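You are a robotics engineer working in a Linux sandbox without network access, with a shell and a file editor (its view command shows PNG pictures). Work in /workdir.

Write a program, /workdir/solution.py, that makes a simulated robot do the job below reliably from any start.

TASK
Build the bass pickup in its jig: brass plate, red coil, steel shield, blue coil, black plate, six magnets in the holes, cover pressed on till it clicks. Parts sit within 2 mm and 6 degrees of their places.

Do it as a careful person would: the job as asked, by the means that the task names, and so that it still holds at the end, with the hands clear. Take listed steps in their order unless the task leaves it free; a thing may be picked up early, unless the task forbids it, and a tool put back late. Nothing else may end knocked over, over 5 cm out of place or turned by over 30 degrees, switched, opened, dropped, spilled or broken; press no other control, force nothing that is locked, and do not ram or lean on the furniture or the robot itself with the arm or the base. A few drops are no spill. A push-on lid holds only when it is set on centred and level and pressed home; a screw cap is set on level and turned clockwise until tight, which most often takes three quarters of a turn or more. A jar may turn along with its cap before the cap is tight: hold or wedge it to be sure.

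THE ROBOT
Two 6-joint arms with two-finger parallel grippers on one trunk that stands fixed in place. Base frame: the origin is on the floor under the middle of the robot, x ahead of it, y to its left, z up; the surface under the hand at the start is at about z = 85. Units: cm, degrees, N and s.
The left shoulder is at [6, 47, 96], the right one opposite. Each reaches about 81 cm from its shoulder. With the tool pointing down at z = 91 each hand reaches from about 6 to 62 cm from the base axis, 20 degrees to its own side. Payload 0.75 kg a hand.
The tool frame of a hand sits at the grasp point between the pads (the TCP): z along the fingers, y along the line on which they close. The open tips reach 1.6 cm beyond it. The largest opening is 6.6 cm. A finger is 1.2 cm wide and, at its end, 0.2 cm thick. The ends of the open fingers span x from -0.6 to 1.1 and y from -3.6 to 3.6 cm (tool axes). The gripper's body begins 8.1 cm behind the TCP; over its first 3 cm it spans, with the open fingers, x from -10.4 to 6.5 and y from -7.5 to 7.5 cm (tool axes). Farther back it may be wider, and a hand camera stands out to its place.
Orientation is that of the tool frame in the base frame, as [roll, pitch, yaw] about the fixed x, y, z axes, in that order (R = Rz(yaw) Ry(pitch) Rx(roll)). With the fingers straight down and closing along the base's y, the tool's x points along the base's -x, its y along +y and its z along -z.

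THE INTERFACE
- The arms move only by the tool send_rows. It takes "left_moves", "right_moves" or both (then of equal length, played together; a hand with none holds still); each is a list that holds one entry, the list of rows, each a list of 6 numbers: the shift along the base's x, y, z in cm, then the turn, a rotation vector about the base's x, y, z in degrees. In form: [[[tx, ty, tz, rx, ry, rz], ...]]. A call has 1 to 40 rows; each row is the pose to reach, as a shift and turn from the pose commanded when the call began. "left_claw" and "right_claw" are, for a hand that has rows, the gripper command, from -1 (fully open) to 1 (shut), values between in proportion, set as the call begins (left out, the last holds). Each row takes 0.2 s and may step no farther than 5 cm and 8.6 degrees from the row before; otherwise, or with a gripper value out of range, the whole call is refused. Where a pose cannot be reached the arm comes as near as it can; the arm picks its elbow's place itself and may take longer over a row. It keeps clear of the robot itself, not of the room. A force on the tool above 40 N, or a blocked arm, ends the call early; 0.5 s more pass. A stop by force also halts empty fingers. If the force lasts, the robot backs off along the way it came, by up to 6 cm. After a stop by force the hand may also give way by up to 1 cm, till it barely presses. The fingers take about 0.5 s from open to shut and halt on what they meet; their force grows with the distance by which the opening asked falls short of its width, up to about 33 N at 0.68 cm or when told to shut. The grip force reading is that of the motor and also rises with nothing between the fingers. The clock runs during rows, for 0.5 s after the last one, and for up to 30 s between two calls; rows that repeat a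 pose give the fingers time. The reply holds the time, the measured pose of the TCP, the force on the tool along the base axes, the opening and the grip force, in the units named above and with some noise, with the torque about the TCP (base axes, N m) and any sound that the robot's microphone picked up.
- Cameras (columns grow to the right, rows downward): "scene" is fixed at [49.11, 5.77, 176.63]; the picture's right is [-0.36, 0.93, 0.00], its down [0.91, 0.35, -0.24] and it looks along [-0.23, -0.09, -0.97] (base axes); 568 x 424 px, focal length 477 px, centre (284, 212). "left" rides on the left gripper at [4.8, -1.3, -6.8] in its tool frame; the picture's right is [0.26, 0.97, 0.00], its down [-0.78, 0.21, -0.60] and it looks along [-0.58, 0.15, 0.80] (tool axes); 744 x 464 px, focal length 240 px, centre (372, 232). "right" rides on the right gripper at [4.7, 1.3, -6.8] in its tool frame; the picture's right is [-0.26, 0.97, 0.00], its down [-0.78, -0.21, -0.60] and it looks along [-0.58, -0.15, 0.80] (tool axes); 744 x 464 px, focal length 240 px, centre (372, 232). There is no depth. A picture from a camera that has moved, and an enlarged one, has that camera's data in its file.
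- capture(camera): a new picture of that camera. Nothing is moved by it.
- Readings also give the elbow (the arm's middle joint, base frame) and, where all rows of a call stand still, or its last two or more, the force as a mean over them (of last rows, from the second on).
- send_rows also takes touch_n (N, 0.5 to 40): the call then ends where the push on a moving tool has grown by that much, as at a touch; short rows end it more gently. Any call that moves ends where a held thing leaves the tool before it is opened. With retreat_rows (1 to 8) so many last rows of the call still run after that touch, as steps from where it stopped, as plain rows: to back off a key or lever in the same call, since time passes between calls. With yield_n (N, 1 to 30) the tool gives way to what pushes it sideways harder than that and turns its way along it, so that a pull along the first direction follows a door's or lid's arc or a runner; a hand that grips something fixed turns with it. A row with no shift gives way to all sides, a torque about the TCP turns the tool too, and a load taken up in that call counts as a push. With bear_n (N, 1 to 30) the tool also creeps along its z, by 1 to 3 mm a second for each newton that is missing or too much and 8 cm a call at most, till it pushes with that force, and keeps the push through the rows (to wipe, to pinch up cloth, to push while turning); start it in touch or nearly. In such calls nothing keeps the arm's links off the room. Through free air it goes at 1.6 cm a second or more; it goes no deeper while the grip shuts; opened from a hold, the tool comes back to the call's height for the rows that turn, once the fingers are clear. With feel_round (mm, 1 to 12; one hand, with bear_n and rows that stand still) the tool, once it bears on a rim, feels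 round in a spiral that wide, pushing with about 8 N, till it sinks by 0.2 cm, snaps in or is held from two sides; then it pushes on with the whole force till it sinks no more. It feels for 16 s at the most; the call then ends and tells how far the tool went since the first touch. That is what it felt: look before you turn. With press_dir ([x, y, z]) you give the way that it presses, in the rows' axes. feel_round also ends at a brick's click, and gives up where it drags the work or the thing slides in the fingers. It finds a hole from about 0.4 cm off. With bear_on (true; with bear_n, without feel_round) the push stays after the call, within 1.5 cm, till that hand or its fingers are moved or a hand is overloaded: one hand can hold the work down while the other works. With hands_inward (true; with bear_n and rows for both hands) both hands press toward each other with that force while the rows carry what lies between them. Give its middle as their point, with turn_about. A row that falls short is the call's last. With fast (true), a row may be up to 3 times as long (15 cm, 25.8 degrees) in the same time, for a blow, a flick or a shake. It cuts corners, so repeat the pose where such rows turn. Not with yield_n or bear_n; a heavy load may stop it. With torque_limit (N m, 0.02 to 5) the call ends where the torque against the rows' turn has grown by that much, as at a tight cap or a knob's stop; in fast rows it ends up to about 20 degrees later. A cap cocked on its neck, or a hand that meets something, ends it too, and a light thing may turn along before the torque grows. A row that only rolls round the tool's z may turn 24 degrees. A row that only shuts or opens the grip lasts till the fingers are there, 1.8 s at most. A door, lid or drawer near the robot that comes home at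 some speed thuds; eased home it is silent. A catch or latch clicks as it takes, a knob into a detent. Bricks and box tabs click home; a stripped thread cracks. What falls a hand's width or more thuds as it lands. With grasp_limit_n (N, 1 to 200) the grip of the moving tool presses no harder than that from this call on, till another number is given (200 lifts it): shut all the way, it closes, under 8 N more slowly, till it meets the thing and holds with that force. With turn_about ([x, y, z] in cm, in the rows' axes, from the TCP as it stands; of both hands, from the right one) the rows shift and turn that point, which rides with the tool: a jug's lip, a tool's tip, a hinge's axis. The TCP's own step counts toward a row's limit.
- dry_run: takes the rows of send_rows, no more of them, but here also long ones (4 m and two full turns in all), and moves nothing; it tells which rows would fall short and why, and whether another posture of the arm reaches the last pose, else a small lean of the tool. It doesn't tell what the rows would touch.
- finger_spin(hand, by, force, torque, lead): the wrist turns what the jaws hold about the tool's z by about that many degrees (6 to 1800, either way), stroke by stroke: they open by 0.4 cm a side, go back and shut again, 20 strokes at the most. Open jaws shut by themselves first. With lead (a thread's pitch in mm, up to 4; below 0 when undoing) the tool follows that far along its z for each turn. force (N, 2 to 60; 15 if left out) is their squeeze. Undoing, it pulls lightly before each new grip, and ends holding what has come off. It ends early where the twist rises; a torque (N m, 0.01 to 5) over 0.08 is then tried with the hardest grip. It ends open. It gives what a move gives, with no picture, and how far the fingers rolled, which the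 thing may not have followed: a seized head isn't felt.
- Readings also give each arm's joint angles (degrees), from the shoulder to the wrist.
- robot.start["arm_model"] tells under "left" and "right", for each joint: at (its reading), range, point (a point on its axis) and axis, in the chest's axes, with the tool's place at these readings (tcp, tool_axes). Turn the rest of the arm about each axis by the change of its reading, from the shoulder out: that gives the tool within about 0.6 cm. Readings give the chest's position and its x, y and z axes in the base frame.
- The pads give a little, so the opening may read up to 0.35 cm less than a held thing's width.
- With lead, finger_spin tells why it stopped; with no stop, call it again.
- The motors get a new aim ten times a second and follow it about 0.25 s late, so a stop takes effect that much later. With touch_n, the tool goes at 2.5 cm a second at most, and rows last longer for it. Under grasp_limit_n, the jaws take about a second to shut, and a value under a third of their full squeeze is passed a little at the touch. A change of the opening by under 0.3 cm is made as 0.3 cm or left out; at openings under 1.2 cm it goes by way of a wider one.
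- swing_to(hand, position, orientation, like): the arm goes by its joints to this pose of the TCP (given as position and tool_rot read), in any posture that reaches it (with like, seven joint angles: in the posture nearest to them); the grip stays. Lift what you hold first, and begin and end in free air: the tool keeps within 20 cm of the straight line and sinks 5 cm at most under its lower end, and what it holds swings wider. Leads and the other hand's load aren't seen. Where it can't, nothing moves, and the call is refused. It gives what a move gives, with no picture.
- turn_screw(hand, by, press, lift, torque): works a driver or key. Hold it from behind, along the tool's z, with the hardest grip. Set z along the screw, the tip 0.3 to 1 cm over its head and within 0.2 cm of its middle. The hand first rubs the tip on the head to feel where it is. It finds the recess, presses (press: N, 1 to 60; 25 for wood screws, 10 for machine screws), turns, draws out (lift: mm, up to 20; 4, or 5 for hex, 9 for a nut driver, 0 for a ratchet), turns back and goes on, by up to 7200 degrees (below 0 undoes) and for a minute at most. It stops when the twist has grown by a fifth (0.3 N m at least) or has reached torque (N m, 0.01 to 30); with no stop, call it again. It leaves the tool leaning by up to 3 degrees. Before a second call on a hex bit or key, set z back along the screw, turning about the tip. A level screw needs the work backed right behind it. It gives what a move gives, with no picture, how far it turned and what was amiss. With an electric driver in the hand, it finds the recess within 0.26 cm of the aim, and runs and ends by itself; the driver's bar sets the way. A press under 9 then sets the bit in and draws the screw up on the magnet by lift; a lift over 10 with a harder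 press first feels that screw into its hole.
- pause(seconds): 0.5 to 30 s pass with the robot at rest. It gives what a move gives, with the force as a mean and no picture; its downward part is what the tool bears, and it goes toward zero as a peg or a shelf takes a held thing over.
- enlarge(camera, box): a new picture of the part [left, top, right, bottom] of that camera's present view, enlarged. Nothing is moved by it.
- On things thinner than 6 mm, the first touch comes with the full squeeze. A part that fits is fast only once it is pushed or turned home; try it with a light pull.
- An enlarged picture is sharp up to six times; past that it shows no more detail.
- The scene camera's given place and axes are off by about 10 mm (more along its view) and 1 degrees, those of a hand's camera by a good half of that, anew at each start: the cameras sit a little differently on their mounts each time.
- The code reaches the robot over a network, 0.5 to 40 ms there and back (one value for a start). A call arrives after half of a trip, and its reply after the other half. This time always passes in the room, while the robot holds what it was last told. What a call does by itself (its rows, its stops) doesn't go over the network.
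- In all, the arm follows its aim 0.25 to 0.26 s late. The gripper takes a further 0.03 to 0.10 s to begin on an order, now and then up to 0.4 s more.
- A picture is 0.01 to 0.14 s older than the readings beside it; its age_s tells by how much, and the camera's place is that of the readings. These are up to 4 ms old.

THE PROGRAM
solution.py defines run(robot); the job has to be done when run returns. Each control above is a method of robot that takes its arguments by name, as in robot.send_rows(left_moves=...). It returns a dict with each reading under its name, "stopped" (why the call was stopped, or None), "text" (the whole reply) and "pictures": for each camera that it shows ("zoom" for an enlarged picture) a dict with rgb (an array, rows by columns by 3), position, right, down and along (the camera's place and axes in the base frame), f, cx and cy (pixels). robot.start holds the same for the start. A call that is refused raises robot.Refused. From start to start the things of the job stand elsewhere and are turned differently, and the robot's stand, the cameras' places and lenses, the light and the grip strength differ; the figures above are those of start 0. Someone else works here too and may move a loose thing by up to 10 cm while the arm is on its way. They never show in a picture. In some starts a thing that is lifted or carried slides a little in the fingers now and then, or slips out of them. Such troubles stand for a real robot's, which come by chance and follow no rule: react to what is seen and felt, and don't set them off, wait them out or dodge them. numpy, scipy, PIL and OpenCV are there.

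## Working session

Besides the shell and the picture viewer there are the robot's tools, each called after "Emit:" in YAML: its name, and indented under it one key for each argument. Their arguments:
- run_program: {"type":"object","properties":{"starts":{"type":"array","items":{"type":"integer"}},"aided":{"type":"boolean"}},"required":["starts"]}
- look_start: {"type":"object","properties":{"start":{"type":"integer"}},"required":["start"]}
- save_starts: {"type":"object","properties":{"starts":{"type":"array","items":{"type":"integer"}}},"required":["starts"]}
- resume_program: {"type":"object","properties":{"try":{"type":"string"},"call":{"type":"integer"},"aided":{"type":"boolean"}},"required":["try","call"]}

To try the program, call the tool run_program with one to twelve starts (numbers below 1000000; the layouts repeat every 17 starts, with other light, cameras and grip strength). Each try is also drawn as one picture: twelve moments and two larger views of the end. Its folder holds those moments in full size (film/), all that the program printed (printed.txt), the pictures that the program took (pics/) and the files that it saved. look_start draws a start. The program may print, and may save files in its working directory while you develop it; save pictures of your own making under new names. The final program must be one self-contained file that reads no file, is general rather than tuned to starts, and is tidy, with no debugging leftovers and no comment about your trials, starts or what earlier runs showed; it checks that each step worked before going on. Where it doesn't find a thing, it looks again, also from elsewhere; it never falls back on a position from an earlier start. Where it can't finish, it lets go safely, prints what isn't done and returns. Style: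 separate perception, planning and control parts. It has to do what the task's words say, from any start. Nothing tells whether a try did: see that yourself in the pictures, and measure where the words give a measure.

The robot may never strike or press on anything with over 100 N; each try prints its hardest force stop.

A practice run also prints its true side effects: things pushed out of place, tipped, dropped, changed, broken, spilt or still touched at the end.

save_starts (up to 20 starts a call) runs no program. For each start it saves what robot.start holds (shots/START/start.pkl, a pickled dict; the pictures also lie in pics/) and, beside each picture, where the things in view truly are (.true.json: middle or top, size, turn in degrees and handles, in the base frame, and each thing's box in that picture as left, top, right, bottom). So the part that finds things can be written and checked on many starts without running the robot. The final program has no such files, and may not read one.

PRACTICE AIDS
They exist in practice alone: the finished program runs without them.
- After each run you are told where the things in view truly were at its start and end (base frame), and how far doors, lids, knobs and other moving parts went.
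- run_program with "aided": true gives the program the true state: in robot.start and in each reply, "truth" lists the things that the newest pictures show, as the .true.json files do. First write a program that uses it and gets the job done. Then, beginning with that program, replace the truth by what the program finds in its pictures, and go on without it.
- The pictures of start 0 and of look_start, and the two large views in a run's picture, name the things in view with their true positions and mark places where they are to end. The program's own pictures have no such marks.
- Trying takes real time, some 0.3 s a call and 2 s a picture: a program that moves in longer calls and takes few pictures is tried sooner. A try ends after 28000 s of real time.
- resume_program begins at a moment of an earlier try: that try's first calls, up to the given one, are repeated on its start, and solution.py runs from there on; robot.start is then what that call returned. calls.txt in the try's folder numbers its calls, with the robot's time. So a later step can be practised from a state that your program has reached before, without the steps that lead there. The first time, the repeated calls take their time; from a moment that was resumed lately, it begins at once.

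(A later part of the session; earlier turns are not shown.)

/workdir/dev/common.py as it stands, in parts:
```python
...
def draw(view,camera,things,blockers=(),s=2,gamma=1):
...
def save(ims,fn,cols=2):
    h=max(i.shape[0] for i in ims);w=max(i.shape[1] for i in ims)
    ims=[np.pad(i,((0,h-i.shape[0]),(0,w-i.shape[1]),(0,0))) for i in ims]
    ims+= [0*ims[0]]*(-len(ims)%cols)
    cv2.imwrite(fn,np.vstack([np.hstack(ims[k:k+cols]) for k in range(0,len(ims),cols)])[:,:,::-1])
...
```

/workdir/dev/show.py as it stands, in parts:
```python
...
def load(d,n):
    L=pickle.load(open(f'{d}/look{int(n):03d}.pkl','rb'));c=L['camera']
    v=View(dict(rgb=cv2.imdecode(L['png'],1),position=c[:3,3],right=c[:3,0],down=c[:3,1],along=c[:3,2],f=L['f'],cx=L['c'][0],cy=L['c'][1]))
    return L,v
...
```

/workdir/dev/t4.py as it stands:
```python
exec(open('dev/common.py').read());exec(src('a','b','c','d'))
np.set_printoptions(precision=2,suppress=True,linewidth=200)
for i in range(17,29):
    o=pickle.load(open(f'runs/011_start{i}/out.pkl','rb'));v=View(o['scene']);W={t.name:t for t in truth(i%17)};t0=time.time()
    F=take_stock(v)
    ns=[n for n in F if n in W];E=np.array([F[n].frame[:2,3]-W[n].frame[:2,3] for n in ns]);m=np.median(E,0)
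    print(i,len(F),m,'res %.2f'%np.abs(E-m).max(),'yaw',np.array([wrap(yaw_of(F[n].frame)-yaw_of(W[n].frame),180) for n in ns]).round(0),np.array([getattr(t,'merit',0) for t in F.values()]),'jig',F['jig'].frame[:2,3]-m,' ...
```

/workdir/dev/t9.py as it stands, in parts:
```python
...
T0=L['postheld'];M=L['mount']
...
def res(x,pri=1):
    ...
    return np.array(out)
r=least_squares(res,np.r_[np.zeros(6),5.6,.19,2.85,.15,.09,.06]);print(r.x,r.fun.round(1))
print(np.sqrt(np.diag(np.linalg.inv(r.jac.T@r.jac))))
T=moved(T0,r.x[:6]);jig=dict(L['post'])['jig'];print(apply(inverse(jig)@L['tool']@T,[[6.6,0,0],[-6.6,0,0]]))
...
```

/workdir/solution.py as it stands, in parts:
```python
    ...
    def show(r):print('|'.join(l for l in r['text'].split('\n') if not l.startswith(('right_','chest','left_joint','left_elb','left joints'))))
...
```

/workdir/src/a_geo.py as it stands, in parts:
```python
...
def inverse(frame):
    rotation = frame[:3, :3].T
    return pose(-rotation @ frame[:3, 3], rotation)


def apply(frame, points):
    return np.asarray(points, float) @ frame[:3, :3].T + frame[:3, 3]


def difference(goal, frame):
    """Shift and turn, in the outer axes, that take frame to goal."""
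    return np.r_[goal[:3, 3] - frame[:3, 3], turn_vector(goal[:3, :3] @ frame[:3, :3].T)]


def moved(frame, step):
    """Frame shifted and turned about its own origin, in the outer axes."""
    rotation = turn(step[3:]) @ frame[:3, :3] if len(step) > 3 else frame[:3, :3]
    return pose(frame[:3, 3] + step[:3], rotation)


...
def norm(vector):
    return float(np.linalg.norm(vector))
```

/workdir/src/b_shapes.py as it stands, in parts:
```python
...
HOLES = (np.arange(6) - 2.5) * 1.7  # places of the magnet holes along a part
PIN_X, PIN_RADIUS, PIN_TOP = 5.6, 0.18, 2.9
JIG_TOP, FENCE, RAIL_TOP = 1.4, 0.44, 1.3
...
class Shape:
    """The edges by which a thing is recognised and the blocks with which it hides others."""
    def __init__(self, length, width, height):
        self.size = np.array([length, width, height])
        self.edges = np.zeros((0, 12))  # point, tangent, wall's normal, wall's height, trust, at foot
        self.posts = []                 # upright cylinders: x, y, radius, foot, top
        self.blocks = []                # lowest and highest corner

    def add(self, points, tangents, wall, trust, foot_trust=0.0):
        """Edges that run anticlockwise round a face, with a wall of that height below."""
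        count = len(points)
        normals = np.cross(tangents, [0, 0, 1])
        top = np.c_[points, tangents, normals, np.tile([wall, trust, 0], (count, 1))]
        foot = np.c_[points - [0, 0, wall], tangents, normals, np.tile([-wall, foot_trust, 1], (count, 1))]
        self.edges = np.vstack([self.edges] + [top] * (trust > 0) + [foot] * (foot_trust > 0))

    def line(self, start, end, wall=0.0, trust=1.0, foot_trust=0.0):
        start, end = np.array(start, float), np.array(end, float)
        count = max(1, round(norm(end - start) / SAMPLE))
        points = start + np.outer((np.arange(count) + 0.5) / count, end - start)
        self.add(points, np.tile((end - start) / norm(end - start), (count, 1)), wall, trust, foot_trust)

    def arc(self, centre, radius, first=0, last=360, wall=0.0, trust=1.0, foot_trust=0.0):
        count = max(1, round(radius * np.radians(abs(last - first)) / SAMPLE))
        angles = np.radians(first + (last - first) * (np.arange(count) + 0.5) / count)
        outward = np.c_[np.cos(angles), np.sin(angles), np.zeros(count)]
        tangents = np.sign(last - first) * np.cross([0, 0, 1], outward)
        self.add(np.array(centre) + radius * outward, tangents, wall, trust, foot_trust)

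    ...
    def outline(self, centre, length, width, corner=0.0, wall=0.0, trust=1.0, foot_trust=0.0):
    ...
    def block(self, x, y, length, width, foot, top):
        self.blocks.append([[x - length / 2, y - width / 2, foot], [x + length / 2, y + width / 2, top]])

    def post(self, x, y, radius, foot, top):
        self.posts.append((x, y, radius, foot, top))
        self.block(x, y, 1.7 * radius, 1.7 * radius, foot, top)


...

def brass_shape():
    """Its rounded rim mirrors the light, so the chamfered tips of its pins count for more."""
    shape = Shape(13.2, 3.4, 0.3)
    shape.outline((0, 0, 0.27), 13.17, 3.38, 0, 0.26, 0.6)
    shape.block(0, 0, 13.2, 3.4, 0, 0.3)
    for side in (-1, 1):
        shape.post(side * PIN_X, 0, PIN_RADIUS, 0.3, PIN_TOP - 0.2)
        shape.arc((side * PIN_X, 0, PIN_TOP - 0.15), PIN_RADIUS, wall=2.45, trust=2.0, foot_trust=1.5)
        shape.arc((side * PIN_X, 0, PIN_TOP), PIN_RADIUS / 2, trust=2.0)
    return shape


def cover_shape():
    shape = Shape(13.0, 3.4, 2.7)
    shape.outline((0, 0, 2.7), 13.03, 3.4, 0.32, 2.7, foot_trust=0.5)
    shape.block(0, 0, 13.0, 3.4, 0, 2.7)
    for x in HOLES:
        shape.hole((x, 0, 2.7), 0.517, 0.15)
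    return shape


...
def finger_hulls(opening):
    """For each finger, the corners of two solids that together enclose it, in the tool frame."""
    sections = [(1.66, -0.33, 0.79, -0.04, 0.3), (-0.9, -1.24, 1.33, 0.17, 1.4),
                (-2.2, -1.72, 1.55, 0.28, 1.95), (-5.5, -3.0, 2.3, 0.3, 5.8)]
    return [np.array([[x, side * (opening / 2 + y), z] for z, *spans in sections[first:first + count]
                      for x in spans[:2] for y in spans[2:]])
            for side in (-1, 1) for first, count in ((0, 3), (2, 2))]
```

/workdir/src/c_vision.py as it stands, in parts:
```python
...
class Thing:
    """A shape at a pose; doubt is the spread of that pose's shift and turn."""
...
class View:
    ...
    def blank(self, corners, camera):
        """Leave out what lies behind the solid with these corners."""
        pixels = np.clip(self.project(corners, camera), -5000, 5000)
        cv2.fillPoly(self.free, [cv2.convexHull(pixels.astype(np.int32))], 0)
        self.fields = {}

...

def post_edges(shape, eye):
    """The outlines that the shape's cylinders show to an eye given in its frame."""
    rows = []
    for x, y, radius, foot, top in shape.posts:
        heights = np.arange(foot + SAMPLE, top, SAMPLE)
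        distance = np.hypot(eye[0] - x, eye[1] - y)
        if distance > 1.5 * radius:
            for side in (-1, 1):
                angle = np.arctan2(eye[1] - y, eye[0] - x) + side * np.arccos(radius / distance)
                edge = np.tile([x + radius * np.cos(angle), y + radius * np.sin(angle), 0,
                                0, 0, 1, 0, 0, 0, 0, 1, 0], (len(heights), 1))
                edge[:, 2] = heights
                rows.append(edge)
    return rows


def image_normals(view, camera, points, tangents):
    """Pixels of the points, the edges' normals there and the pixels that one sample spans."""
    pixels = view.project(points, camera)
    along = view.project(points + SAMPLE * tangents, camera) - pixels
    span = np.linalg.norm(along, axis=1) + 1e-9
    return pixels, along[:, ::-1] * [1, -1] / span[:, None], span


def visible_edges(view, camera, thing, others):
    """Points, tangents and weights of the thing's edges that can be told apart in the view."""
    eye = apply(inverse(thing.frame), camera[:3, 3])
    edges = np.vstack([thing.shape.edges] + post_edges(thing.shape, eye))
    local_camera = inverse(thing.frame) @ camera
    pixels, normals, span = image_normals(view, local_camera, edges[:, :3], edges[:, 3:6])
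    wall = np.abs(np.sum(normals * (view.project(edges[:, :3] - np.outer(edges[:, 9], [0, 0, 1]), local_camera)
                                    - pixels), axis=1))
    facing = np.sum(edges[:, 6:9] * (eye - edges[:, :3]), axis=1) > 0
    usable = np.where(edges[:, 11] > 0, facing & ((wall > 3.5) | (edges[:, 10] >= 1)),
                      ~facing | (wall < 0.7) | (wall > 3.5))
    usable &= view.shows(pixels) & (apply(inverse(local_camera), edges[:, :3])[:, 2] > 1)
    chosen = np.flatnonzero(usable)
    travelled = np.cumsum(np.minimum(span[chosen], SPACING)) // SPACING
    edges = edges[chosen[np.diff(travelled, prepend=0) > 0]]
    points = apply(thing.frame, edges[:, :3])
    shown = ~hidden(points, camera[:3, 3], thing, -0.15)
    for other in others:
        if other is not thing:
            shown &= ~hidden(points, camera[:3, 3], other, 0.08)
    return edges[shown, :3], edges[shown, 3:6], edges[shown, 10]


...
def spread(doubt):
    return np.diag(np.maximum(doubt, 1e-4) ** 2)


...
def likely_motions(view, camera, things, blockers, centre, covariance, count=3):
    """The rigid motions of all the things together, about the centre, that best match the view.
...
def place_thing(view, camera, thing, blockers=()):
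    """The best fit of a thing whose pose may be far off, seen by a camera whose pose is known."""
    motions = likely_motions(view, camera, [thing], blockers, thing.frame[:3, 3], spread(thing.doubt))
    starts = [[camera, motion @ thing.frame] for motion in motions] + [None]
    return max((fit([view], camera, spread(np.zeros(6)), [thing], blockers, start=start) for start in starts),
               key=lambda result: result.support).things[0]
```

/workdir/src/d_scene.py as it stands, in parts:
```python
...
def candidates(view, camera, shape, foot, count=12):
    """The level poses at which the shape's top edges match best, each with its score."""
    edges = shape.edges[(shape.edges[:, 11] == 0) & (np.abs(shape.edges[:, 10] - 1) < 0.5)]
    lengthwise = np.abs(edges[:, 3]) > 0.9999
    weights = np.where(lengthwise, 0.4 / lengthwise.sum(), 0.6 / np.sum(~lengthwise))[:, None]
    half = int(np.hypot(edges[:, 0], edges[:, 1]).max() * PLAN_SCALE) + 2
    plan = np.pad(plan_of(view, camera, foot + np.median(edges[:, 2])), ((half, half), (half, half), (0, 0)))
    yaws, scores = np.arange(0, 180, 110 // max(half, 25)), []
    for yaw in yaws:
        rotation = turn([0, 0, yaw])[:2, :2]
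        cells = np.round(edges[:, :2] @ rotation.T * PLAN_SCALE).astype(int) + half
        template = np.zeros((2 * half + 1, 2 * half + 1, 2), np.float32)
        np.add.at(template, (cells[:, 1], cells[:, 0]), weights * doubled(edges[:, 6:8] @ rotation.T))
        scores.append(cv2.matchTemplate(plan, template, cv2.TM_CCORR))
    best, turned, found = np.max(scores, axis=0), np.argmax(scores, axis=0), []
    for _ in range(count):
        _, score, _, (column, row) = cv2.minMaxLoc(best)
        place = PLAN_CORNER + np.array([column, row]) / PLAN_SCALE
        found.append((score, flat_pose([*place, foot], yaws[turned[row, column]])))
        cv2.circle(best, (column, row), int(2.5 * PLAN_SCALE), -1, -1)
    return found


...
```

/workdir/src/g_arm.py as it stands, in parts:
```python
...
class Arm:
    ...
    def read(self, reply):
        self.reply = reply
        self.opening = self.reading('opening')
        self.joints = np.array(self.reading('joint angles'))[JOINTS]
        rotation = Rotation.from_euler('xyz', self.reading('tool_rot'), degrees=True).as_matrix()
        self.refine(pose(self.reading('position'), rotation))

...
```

```bash
cd /workdir && python - <<'E'
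import re
p='src/b_shapes.py';s=open(p).read()
s=s.replace("PIN_X, PIN_RADIUS, PIN_TOP = 5.6, 0.18, 2.9","PIN_X, PIN_RADIUS, PIN_TOP = 5.58, 0.2, 2.7")
s=s.replace("""        self.edges = np.zeros((0, 12))  # point, tangent, wall's normal, wall's height, trust, at foot
        self.posts = []                 # upright cylinders: x, y, radius, foot, top
""","""        self.edges = np.zeros((0, 13))  # point, tangent, wall's normal, wall's height, trust, at foot, rounding
""")
s=s.replace("def add(self, points, tangents, wall, trust, foot_trust=0.0):","def add(self, points, tangents, wall, trust, foot_trust, rounding=0.0):")
s=s.replace("[wall, trust, 0], (count","[wall, trust, 0, rounding], (count").replace("[-wall, foot_trust, 1], (count","[-wall, foot_trust, 1, 0], (count")
s=s.replace("def line(self, start, end, wall=0.0, trust=1.0, foot_trust=0.0):","def line(self, start, end, wall=0.0, trust=1.0, foot_trust=0.0, rounding=0.0):\n        \"\"\"With rounding, this is the axis of a rod, whose outline shows to the right of it.\"\"\"")
s=s.replace("(count, 1)), wall, trust, foot_trust)","(count, 1)), wall, trust, foot_trust, rounding)")
s=s.replace("""    def post(self, x, y, radius, foot, top):
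        self.posts.append((x, y, radius, foot, top))
""","""    def post(self, x, y, radius, foot, top):
        self.line((x, y, foot), (x, y, top), rounding=radius)
        self.line((x, y, top), (x, y, foot), rounding=radius)
""")
a=s.index("def brass_shape");b=s.index("def cover_shape")
s=s[:a]+'''def brass_shape():
    """Its rounded rim mirrors the light, so the chamfered tips of its pins count for more."""
    shape = Shape(13.2, 3.4, 0.3)
    shape.block(0, 0, 13.2, 3.4, 0, 0.3)
    for side in (-1, 1):
        shape.line((side * 6.46, -side * 1.5, 0.15), (side * 6.46, side * 1.5, 0.15), trust=0.6, rounding=0.15)
        shape.line((side * 6.4, side * 1.55, 0.15), (-side * 6.4, side * 1.55, 0.15), trust=0.6, rounding=0.15)
        shape.post(side * PIN_X, 0, PIN_RADIUS, 0.35, PIN_TOP - 0.15)
        shape.arc((side * PIN_X, 0, PIN_TOP - 0.1), PIN_RADIUS, wall=2.3, trust=2.0, foot_trust=1.5)
        shape.arc((side * PIN_X, 0, PIN_TOP), PIN_RADIUS / 2, trust=2.0)
    return shape


'''+s[b:]
open(p,'w').write(s)
p='src/c_vision.py';s=open(p).read()
a=s.index("def post_edges");b=s.index("def image_normals")
s=s[:a]+s[b:]
s=s.replace("""    edges = np.vstack([thing.shape.edges] + post_edges(thing.shape, eye))
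""","""    edges = thing.shape.edges.copy()
    sideways = np.cross(edges[:, 3:6], eye - edges[:, :3])
    edges[:, :3] += edges[:, 12:] * sideways / (np.linalg.norm(sideways, axis=1, keepdims=True) + 1e-9)
""")
open(p,'w').write(s)
p='src/d_scene.py';s=open(p).read()
s=s.replace("""    edges = shape.edges[(shape.edges[:, 11] == 0) & (np.abs(shape.edges[:, 10] - 1) < 0.5)]
""","""    edges = shape.edges[(shape.edges[:, [5, 11]] == 0).all(axis=1) & (np.abs(shape.edges[:, 10] - 1) < 0.5)]
    edges[:, :3] += edges[:, 12:] * edges[:, 6:9]
""")
open(p,'w').write(s)
E
cat > dev/t7.py <<'E'
import sys;sys.argv=sys.argv[:1];exec(open('dev/show.py').read())
np.set_printoptions(precision=2,suppress=True,linewidth=220)
ims=[];T10=pickle.load(open('dev/T10.pkl','rb'))
for n in (8,9,10,11):
    L,v=load('runs/012_start0',n)
    for h in finger_hulls(L['opening']):v.blank(h,L['mount'])
    t=place_thing(v,L['mount'],Thing('brass plate',L['postheld'],GRASPED*1.5));jig=dict(L['post'])['jig']
    W=inverse(jig)@L['tool']@t.frame
    print(n,t.seen,'%.2f'%t.support,difference(t.frame,T10),t.doubt,apply(W,[[6.6,0,0],[-6.6,0,0]]).ravel())
    ims.append(draw(v,L['mount'],[t],s=3)[100:1100,900:1500])
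save(ims,'dev/a.png',4)
E
python dev/t7.py; python dev/t4.py
```

```text
8 737.4999999999999 0.72 [-0.05  0.05  0.16 -1.39 -1.39  0.41] [0.01 0.01 0.02 0.28 0.16 0.15] [-6.81 -0.32  6.54  6.39 -0.47  6.37]
9 736.0 0.71 [-0.04  0.03  0.14 -1.28 -1.38  0.51] [0.01 0.01 0.02 0.26 0.16 0.15] [-6.42  0.    4.17  6.78 -0.06  4.04]
10 736.0 0.71 [-0.03  0.02  0.15 -1.35 -1.35  0.54] [0.01 0.01 0.02 0.25 0.15 0.14] [-6.4   0.12  2.37  6.8   0.08  2.28]
11 757.7499999999999 0.71 [-0.02  0.05  0.17 -0.78  0.17  0.24] [0.01 0.02 0.02 0.28 0.15 0.16] [-6.39 -0.02  1.67  6.81  0.05  1.8 ]
17 8 [0.88 0.33] res 0.20 yaw [-0. -1. -1. -1. -1. -1. -1.] [0.82 0.85 0.83 0.9  0.87 1.21 0.   0.  ] jig [34.66  3.94] 90 7.9s
18 8 [ 1.12 -1.84] res 1.30 yaw [-0.  1.  1.  2.  1.  1.  1.] [0.68 0.71 0.82 0.95 0.89 0.89 0.   0.  ] jig [34.26 -6.62] 91 7.4s
19 8 [-1.02 -0.45] res 0.45 yaw [3. 1. 1. 1. 2. 1. 3.] [0.69 0.37 0.81 0.96 0.78 1.22 0.   0.  ] jig [29.36  3.7 ] 91 7.7s
20 8 [0.86 0.8 ] res 0.19 yaw [-1. -1. -1. -1. -1. -1. -1.] [0.82 0.84 0.85 0.87 0.88 1.27 0.   0.  ] jig [34.62  9.06] 90 7.7s
21 8 [-0.73  3.44] res 0.58 yaw [ 1.  1.  1.  1. -1.  1.  1.] [0.8  0.83 0.79 0.76 0.71 1.09 0.   0.  ] jig [34.62 -1.09] 91 7.7s
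22 8 [ 1.09 -0.23] res 0.28 yaw [1. 1. 1. 1. 1. 1. 1.] [0.82 0.8  0.85 0.81 0.74 1.18 0.   0.  ] jig [29.64 -1.2 ] 91 7.9s
23 8 [ 2.08 -0.95] res 0.38 yaw [1. 1. 1. 1. 1. 1. 1.] [0.81 0.78 0.84 0.91 0.88 1.33 0.   0.  ] jig [34.52 -1.26] 91 8.1s
24 8 [2.08 0.42] res 0.24 yaw [-0.  0.  1.  0.  0. -1. -0.] [0.83 0.78 0.84 0.78 0.71 1.24 0.   0.  ] jig [29.51  9.06] 90 8.1s
25 8 [0.54 0.25] res 0.22 yaw [ 1.  0.  0.  0.  0.  0. -0.] [0.82 0.8  0.87 0.96 0.94 1.3  0.   0.  ] jig [34.43  8.96] 90 6.8s
26 8 [0.35 0.65] res 0.14 yaw [0. 1. 1. 1. 1. 1. 1.] [0.84 0.8  0.87 0.95 0.95 1.27 0.   0.  ] jig [34.48  8.94] 90 6.1s
27 8 [1.17 0.99] res 38.14 yaw [  0.   0.  -0.  -0.   0. -88.  -0.] [0.82 0.58 0.83 0.9  0.9  1.35 0.   0.  ] jig [39.83 -1.  ] 90 6.4s
28 8 [0.93 3.06] res 0.46 yaw [1. 1. 1. 1. 1. 1. 1.] [0.76 0.8  0.79 0.93 0.86 1.32 0.   0.  ] jig [29.18  8.99] 91 5.4s
```

View /workdir/dev/a.png

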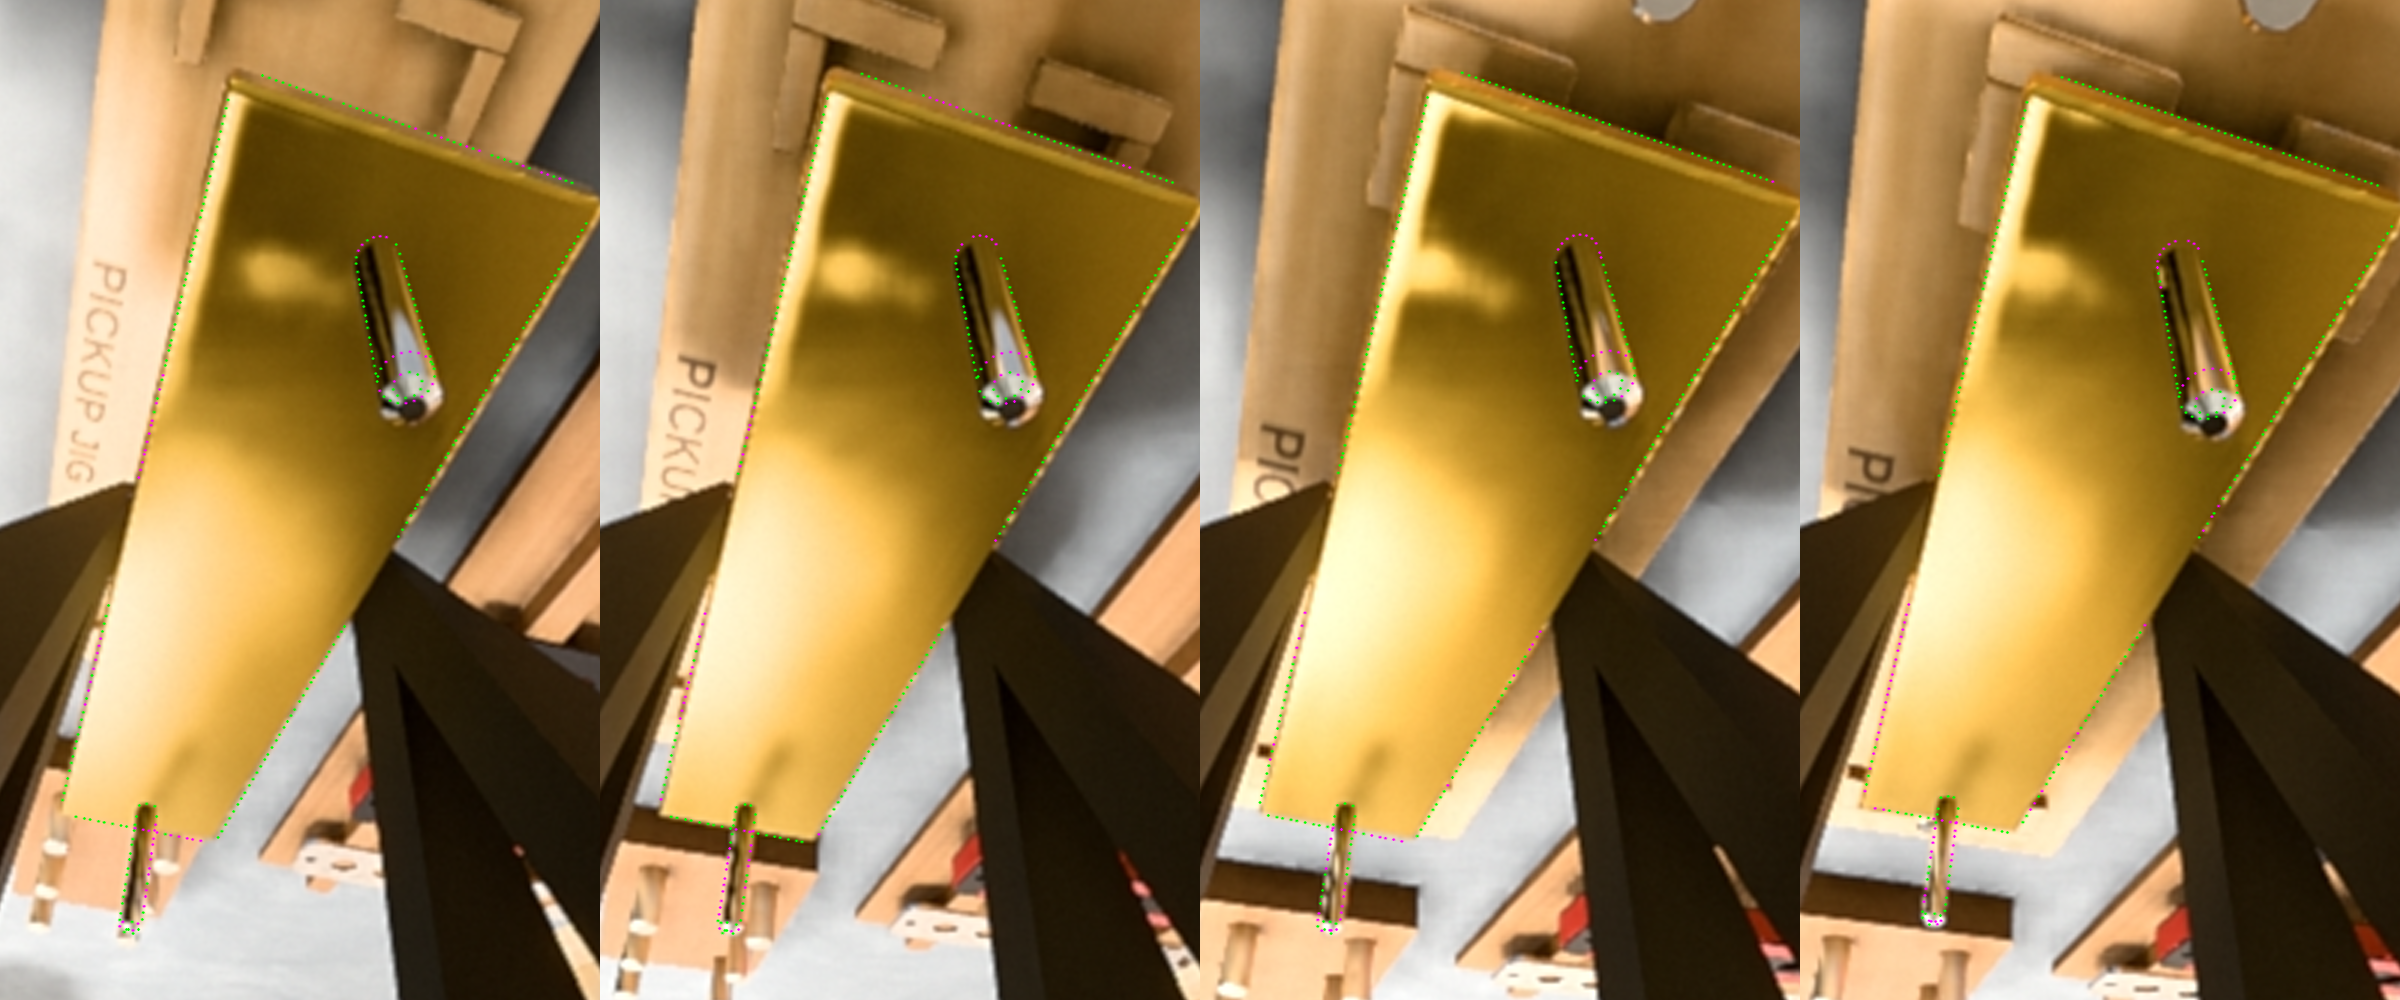

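```bash
cd /workdir && cat > dev/t7.py <<'E'
import sys;sys.argv=sys.argv[:1];exec(open('dev/show.py').read())
np.set_printoptions(precision=2,suppress=True,linewidth=220)
ims=[];T10=pickle.load(open('dev/T10.pkl','rb'))
for n in (8,9,10,11):
    L,v=load('runs/012_start0',n)
    for h in finger_hulls(L['opening']):v.blank(h,L['mount'])
    jig=dict(L['post'])['jig']
    t0=Thing('brass plate',L['postheld'],GRASPED*1.5)
    for m in likely_motions(v,L['mount'],[t0],[],t0.frame[:3,3],spread(t0.doubt),6):
        t=fit([v],L['mount'],KNOWN,[t0],start=[L['mount'],m@t0.frame],reaches=(2.5,2,1.5,1.5)).things[0];print('   ',difference(m@t0.frame,T10),'%.2f'%t.support,difference(t.frame,T10))
    t=fit([v],L['mount'],KNOWN,[Thing('brass plate',T10 if n<11 else moved(T10,[0,0,0,.9,1.3,0]),GRASPED)],reaches=(2,2,1.5,1.5)).things[0]
    W=inverse(jig)@L['tool']@t.frame
    print(n,t.seen,'%.2f'%t.support,difference(t.frame,T10),t.doubt,apply(W,[[6.6,0,0],[-6.6,0,0]]).ravel())
    ims.append(draw(v,L['mount'],[t],s=3)[100:1100,900:1500])
save(ims,'dev/a.png',4)
E
python dev/t7.py
```

```text
    [-0.15  0.07  0.25  0.6  -0.53  0.6 ] 0.65 [-0.17  0.1   0.21 -0.62 -0.96  0.7 ]
    [-0.07  0.05  0.15 -3.34 -1.65  1.09] 0.68 [-0.05  0.03  0.15 -1.54 -1.5   0.68]
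    [-0.22  0.19  0.51 -0.82 -3.28  1.2 ] 0.53 [-0.21  0.14  0.39 -0.22 -2.75  1.09]
    [-0.22 -0.02 -0.04  2.14 -2.88 -0.06] 0.59 [-0.19 -0.    0.06  0.9  -1.94  0.52]
    [-0.35  0.19  0.51 -0.91 -2.14  1.14] 0.51 [-0.3   0.13  0.38  0.06 -1.77  0.73]
    [-0.07 -0.04 -0.02  2.02  2.21  0.  ] 0.56 [-0.12 -0.01 -0.04  1.76  1.01 -0.4 ]
8 751.4999999999999 0.71 [-0.01 -0.   -0.01  0.18  0.15 -0.12] [0.01 0.01 0.02 0.28 0.14 0.13] [-6.74 -0.3   6.53  6.46 -0.4   6.71]
    [-0.15  0.07  0.24  0.58 -0.58  0.59] 0.57 [-0.17  0.07  0.19  0.21 -0.94  0.39]
    [-0.07  0.05  0.16 -3.46 -1.76  1.09] 0.72 [-0.04  0.02  0.13 -1.28 -1.42  0.59]
    [-0.35  0.18  0.52 -0.63 -2.11  1.02] 0.51 [-0.3   0.14  0.41 -0.3  -2.03  0.76]
    [-0.23 -0.03 -0.07  1.85 -3.2   0.04] 0.62 [-0.19  0.    0.07  0.95 -1.94  0.45]
    [-0.22  0.19  0.53 -0.53 -3.22  1.09] 0.54 [-0.21  0.15  0.41  0.   -2.7   1.03]
    [ 0.05 -0.08 -0.03  1.46  0.52 -0.27] 0.73 [-0.01 -0.02 -0.    1.   -0.04 -0.36]
9 745.5 0.73 [-0.   -0.01 -0.04 -0.23  0.08  0.17] [0.01 0.01 0.02 0.24 0.13 0.14] [-6.35  0.03  4.17  6.85 -0.01  4.38]
    [-0.15  0.06  0.24  0.64 -0.53  0.61] 0.62 [-0.17  0.08  0.19 -0.61 -0.92  0.82]
    [ 0.05 -0.09 -0.02  1.63  0.69 -0.31] 0.63 [-0.01 -0.01  0.03  0.7  -0.05 -0.28]
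    [-0.07  0.04  0.16 -3.35 -1.65  1.08] 0.71 [-0.03  0.02  0.15 -1.37 -1.27  0.55]
    [-0.36  0.17  0.51 -0.68 -2.17  1.09] 0.55 [-0.31  0.16  0.49 -0.45 -1.87  0.84]
    [-0.22  0.18  0.51 -0.57 -3.29  1.15] 0.52 [-0.21  0.16  0.46 -0.01 -2.47  1.02]
    [ 0.04  0.14  0.22  0.16  1.37 -0.87] 0.71 [ 0.01  0.06  0.11 -0.76  0.68  0.  ]
10 745.5 0.75 [-0.    0.01  0.01 -0.63  0.05  0.29] [0.01 0.01 0.02 0.25 0.14 0.16] [-6.35  0.12  2.34  6.85  0.11  2.57]
    [-0.16  0.02  0.26  1.24  0.35  0.17] 0.65 [-0.17  0.03  0.2   0.67  0.3   0.18]
    [-0.05  0.14  0.12 -2.81 -0.13 -0.17] 0.61 [-0.01  0.08  0.09 -2.27  0.59  0.29]
    [ 0.04 -0.11 -0.01  2.42  1.8  -0.22] 0.67 [ 0.01 -0.03  0.03  1.13  1.25 -0.23]
    [-0.36  0.17  0.52  0.38 -0.71  0.98] 0.44 [-0.29  0.1   0.38  0.67 -0.52  0.67]
    [-0.02  0.05  0.26  1.67 -0.41  0.65] 0.50 [-0.03  0.05  0.2   1.9  -0.53  0.55]
    [ 0.1   0.09  0.58 -0.22  4.41  0.51] 0.65 [0.05 0.02 0.36 0.66 2.98 0.19]
11 747.5 0.72 [ 0.01  0.   -0.   -0.12  1.32  0.16] [0.01 0.01 0.02 0.24 0.14 0.14] [-6.33  0.03  1.71  6.86  0.09  2.1 ]
```

View /workdir/dev/a.png

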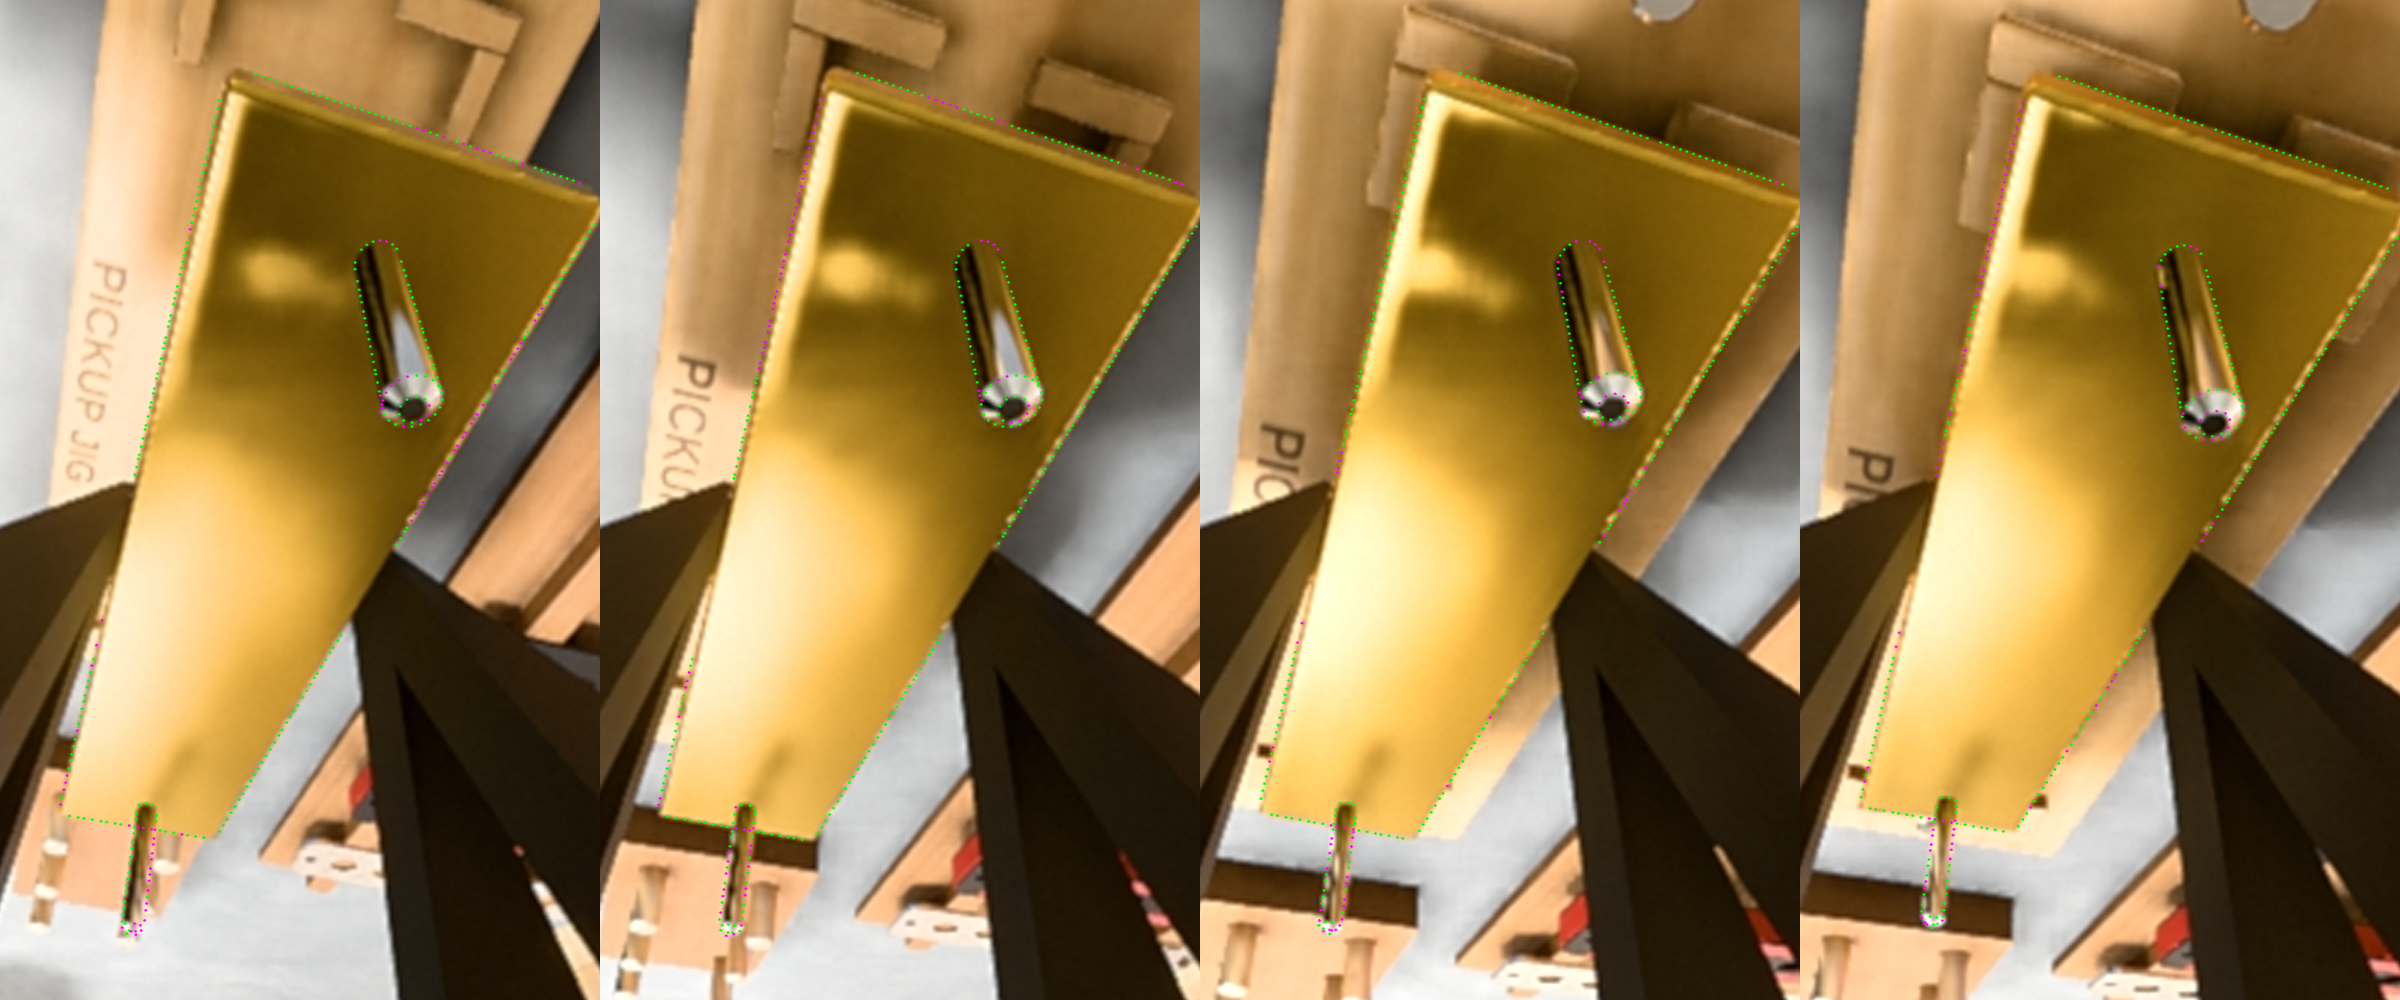

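```bash
cd /workdir && python - <<'E'
s=open('dev/t9.py').read()
s=s[:s.index('r=least_squares')].replace("x[6:12]","x[6:12];th=x[12]").replace("(.3,r)","(th,r)").replace(".3-rho","th-rho")
s+='''
jig=dict(L['post'])['jig']
for px in (None,5.6):
    r=least_squares(lambda x:np.r_[res(x),1e4*(x[6]-px) if px else 0],np.r_[np.zeros(6),5.6,.19,2.85,.15,.09,.06,.5]);T=moved(T0,r.x[:6]);print(r.x,'%.1f'%r.cost,apply(inverse(jig)@L['tool']@T,[[6.6,0,0],[-6.6,0,0]]).ravel());print(np.sqrt(np.diag(np.linalg.inv(r.jac.T@r.jac))))
pickle.dump(T,open('dev/T10.pkl','wb'))
'''
open('dev/t9.py','w').write(s)
E
python dev/t9.py
```

```text
[-7.941 -1.861  7.393]
[ 0.142 -0.017  0.495  0.049  1.01  -0.217  5.673  0.205  3.346  0.104  0.101  0.006  0.914] 2.5 [-6.484  0.091  1.619  6.714  0.12   1.844]
[0.004 0.006 0.175 0.093 0.075 0.042 0.027 0.003 0.156 0.008 0.003 0.003 0.156]
[ 0.135 -0.02   0.06   0.016  0.807 -0.223  5.6    0.204  2.955  0.104  0.1    0.014  0.524] 6.8 [-6.418  0.097  2.072  6.78   0.129  2.25 ]
[0.004 0.005 0.046 0.095 0.054 0.041 0.    0.003 0.04  0.008 0.003 0.004 0.041]
```

```bash
cd /workdir && python - <<'E'
p='src/b_shapes.py';s=open(p).read()
s=s.replace("PIN_X, PIN_RADIUS, PIN_TOP = 5.58, 0.2, 2.7","PIN_X, PIN_RADIUS, PIN_TOP = 5.6, 0.2, 2.9")
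a=s.index("def brass_shape");b=s.index("def cover_shape")
s=s[:a]+'''def brass_shape():
    """Its rim mirrors the light, so the chamfered tips of its pins count for more."""
    shape = Shape(13.2, 3.4, 0.5)
    shape.outline((0, 0, 0.485), 13.19, 3.39, 0, 0.47, 0.6, foot_trust=1.0)
    shape.block(0, 0, 13.2, 3.4, 0, 0.5)
    for side in (-1, 1):
        shape.post(side * PIN_X, 0, PIN_RADIUS, 0.55, PIN_TOP - 0.15)
        shape.arc((side * PIN_X, 0, PIN_TOP - 0.1), PIN_RADIUS, wall=2.3, trust=2.0, foot_trust=1.5)
        shape.arc((side * PIN_X, 0, PIN_TOP), PIN_RADIUS / 2, trust=2.0)
    return shape


'''+s[b:]
open(p,'w').write(s)
p='src/d_scene.py';s=open(p).read()
s=s.replace("""    edges[:, :3] += edges[:, 12:] * edges[:, 6:9]
""","")
open(p,'w').write(s)
E
sed -i 's/^    for m in likely.*/    t=place_thing(v,L["mount"],t0)/; /^        t=fit/d; /^    t=fit/d' dev/t7.py; python dev/t7.py; python dev/t4.py
```

```text
8 1081.0 0.71 [-0.06  0.05  0.02 -0.21 -0.26  0.07] [0.01 0.01 0.02 0.24 0.17 0.11] [-6.87 -0.33  6.27  6.33 -0.46  6.32]
9 1066.5 0.69 [ 0.02  0.    0.01 -0.46  0.29  0.4 ] [0.01 0.01 0.03 0.25 0.19 0.12] [-6.42  0.02  3.81  6.78 -0.05  4.03]
10 1068.0 0.79 [ 0.01  0.01 -0.02 -0.55  0.11  0.39] [0.01 0.01 0.02 0.23 0.15 0.12] [-6.4   0.12  2.07  6.8   0.09  2.28]
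11 1067.9999999999998 0.76 [-0.    0.01  0.11 -0.37  0.04  0.49] [0.01 0.01 0.02 0.26 0.14 0.11] [-6.44  0.04  1.46  6.76  0.04  1.53]
17 8 [0.88 0.33] res 0.19 yaw [-0. -1. -1. -1. -1. -1. -1.] [0.82 0.85 0.83 0.9  0.87 1.18 0.   0.  ] jig [34.66  3.94] 90 7.6s
18 8 [ 1.24 -1.84] res 1.30 yaw [-0.  1.  2.  2.  1.  1.  1.] [0.68 0.71 0.82 0.95 0.89 0.92 0.   0.  ] jig [34.15 -6.62] 91 6.1s
19 8 [-1.02 -0.45] res 0.45 yaw [3. 1. 1. 1. 2. 1. 3.] [0.69 0.37 0.81 0.96 0.78 1.19 0.   0.  ] jig [29.36  3.7 ] 91 6.1s
20 8 [0.86 0.8 ] res 0.19 yaw [-1. -1. -1. -1. -1. -1. -1.] [0.82 0.84 0.85 0.87 0.88 1.26 0.   0.  ] jig [34.62  9.06] 90 7.3s
21 8 [-0.73  3.44] res 0.58 yaw [ 1.  1.  1.  1. -0.  1.  1.] [0.8  0.83 0.79 0.76 0.71 1.07 0.   0.  ] jig [34.62 -1.09] 91 7.4s
22 8 [ 1.06 -0.25] res 0.31 yaw [1. 1. 1. 1. 1. 1. 1.] [0.82 0.8  0.85 0.81 0.74 1.17 0.   0.  ] jig [29.67 -1.18] 91 7.3s
23 8 [ 2.08 -0.95] res 0.38 yaw [1. 1. 1. 1. 1. 1. 1.] [0.81 0.78 0.84 0.91 0.88 1.3  0.   0.  ] jig [34.52 -1.26] 91 8.0s
24 8 [2.09 0.42] res 0.24 yaw [-0.  0.  1.  0.  0. -1. -0.] [0.83 0.78 0.84 0.78 0.7  1.23 0.   0.  ] jig [29.51  9.07] 90 7.3s
25 8 [0.54 0.25] res 0.22 yaw [ 1.  0.  0.  0. -0.  0. -0.] [0.82 0.8  0.87 0.96 0.94 1.27 0.   0.  ] jig [34.43  8.96] 90 7.4s
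26 8 [0.35 0.68] res 0.17 yaw [0. 1. 1. 1. 1. 1. 1.] [0.84 0.8  0.87 0.95 0.95 1.24 0.   0.  ] jig [34.48  8.91] 90 7.8s
27 8 [1.16 0.97] res 38.12 yaw [  0.   0.   0.  -0.  -0. -88.  -0.] [0.82 0.58 0.83 0.89 0.9  1.3  0.   0.  ] jig [39.83 -0.98] 90 8.1s
28 8 [0.93 3.06] res 0.46 yaw [1. 1. 1. 1. 1. 1. 1.] [0.76 0.8  0.79 0.93 0.86 1.28 0.   0.  ] jig [29.18  8.99] 91 7.0s
```

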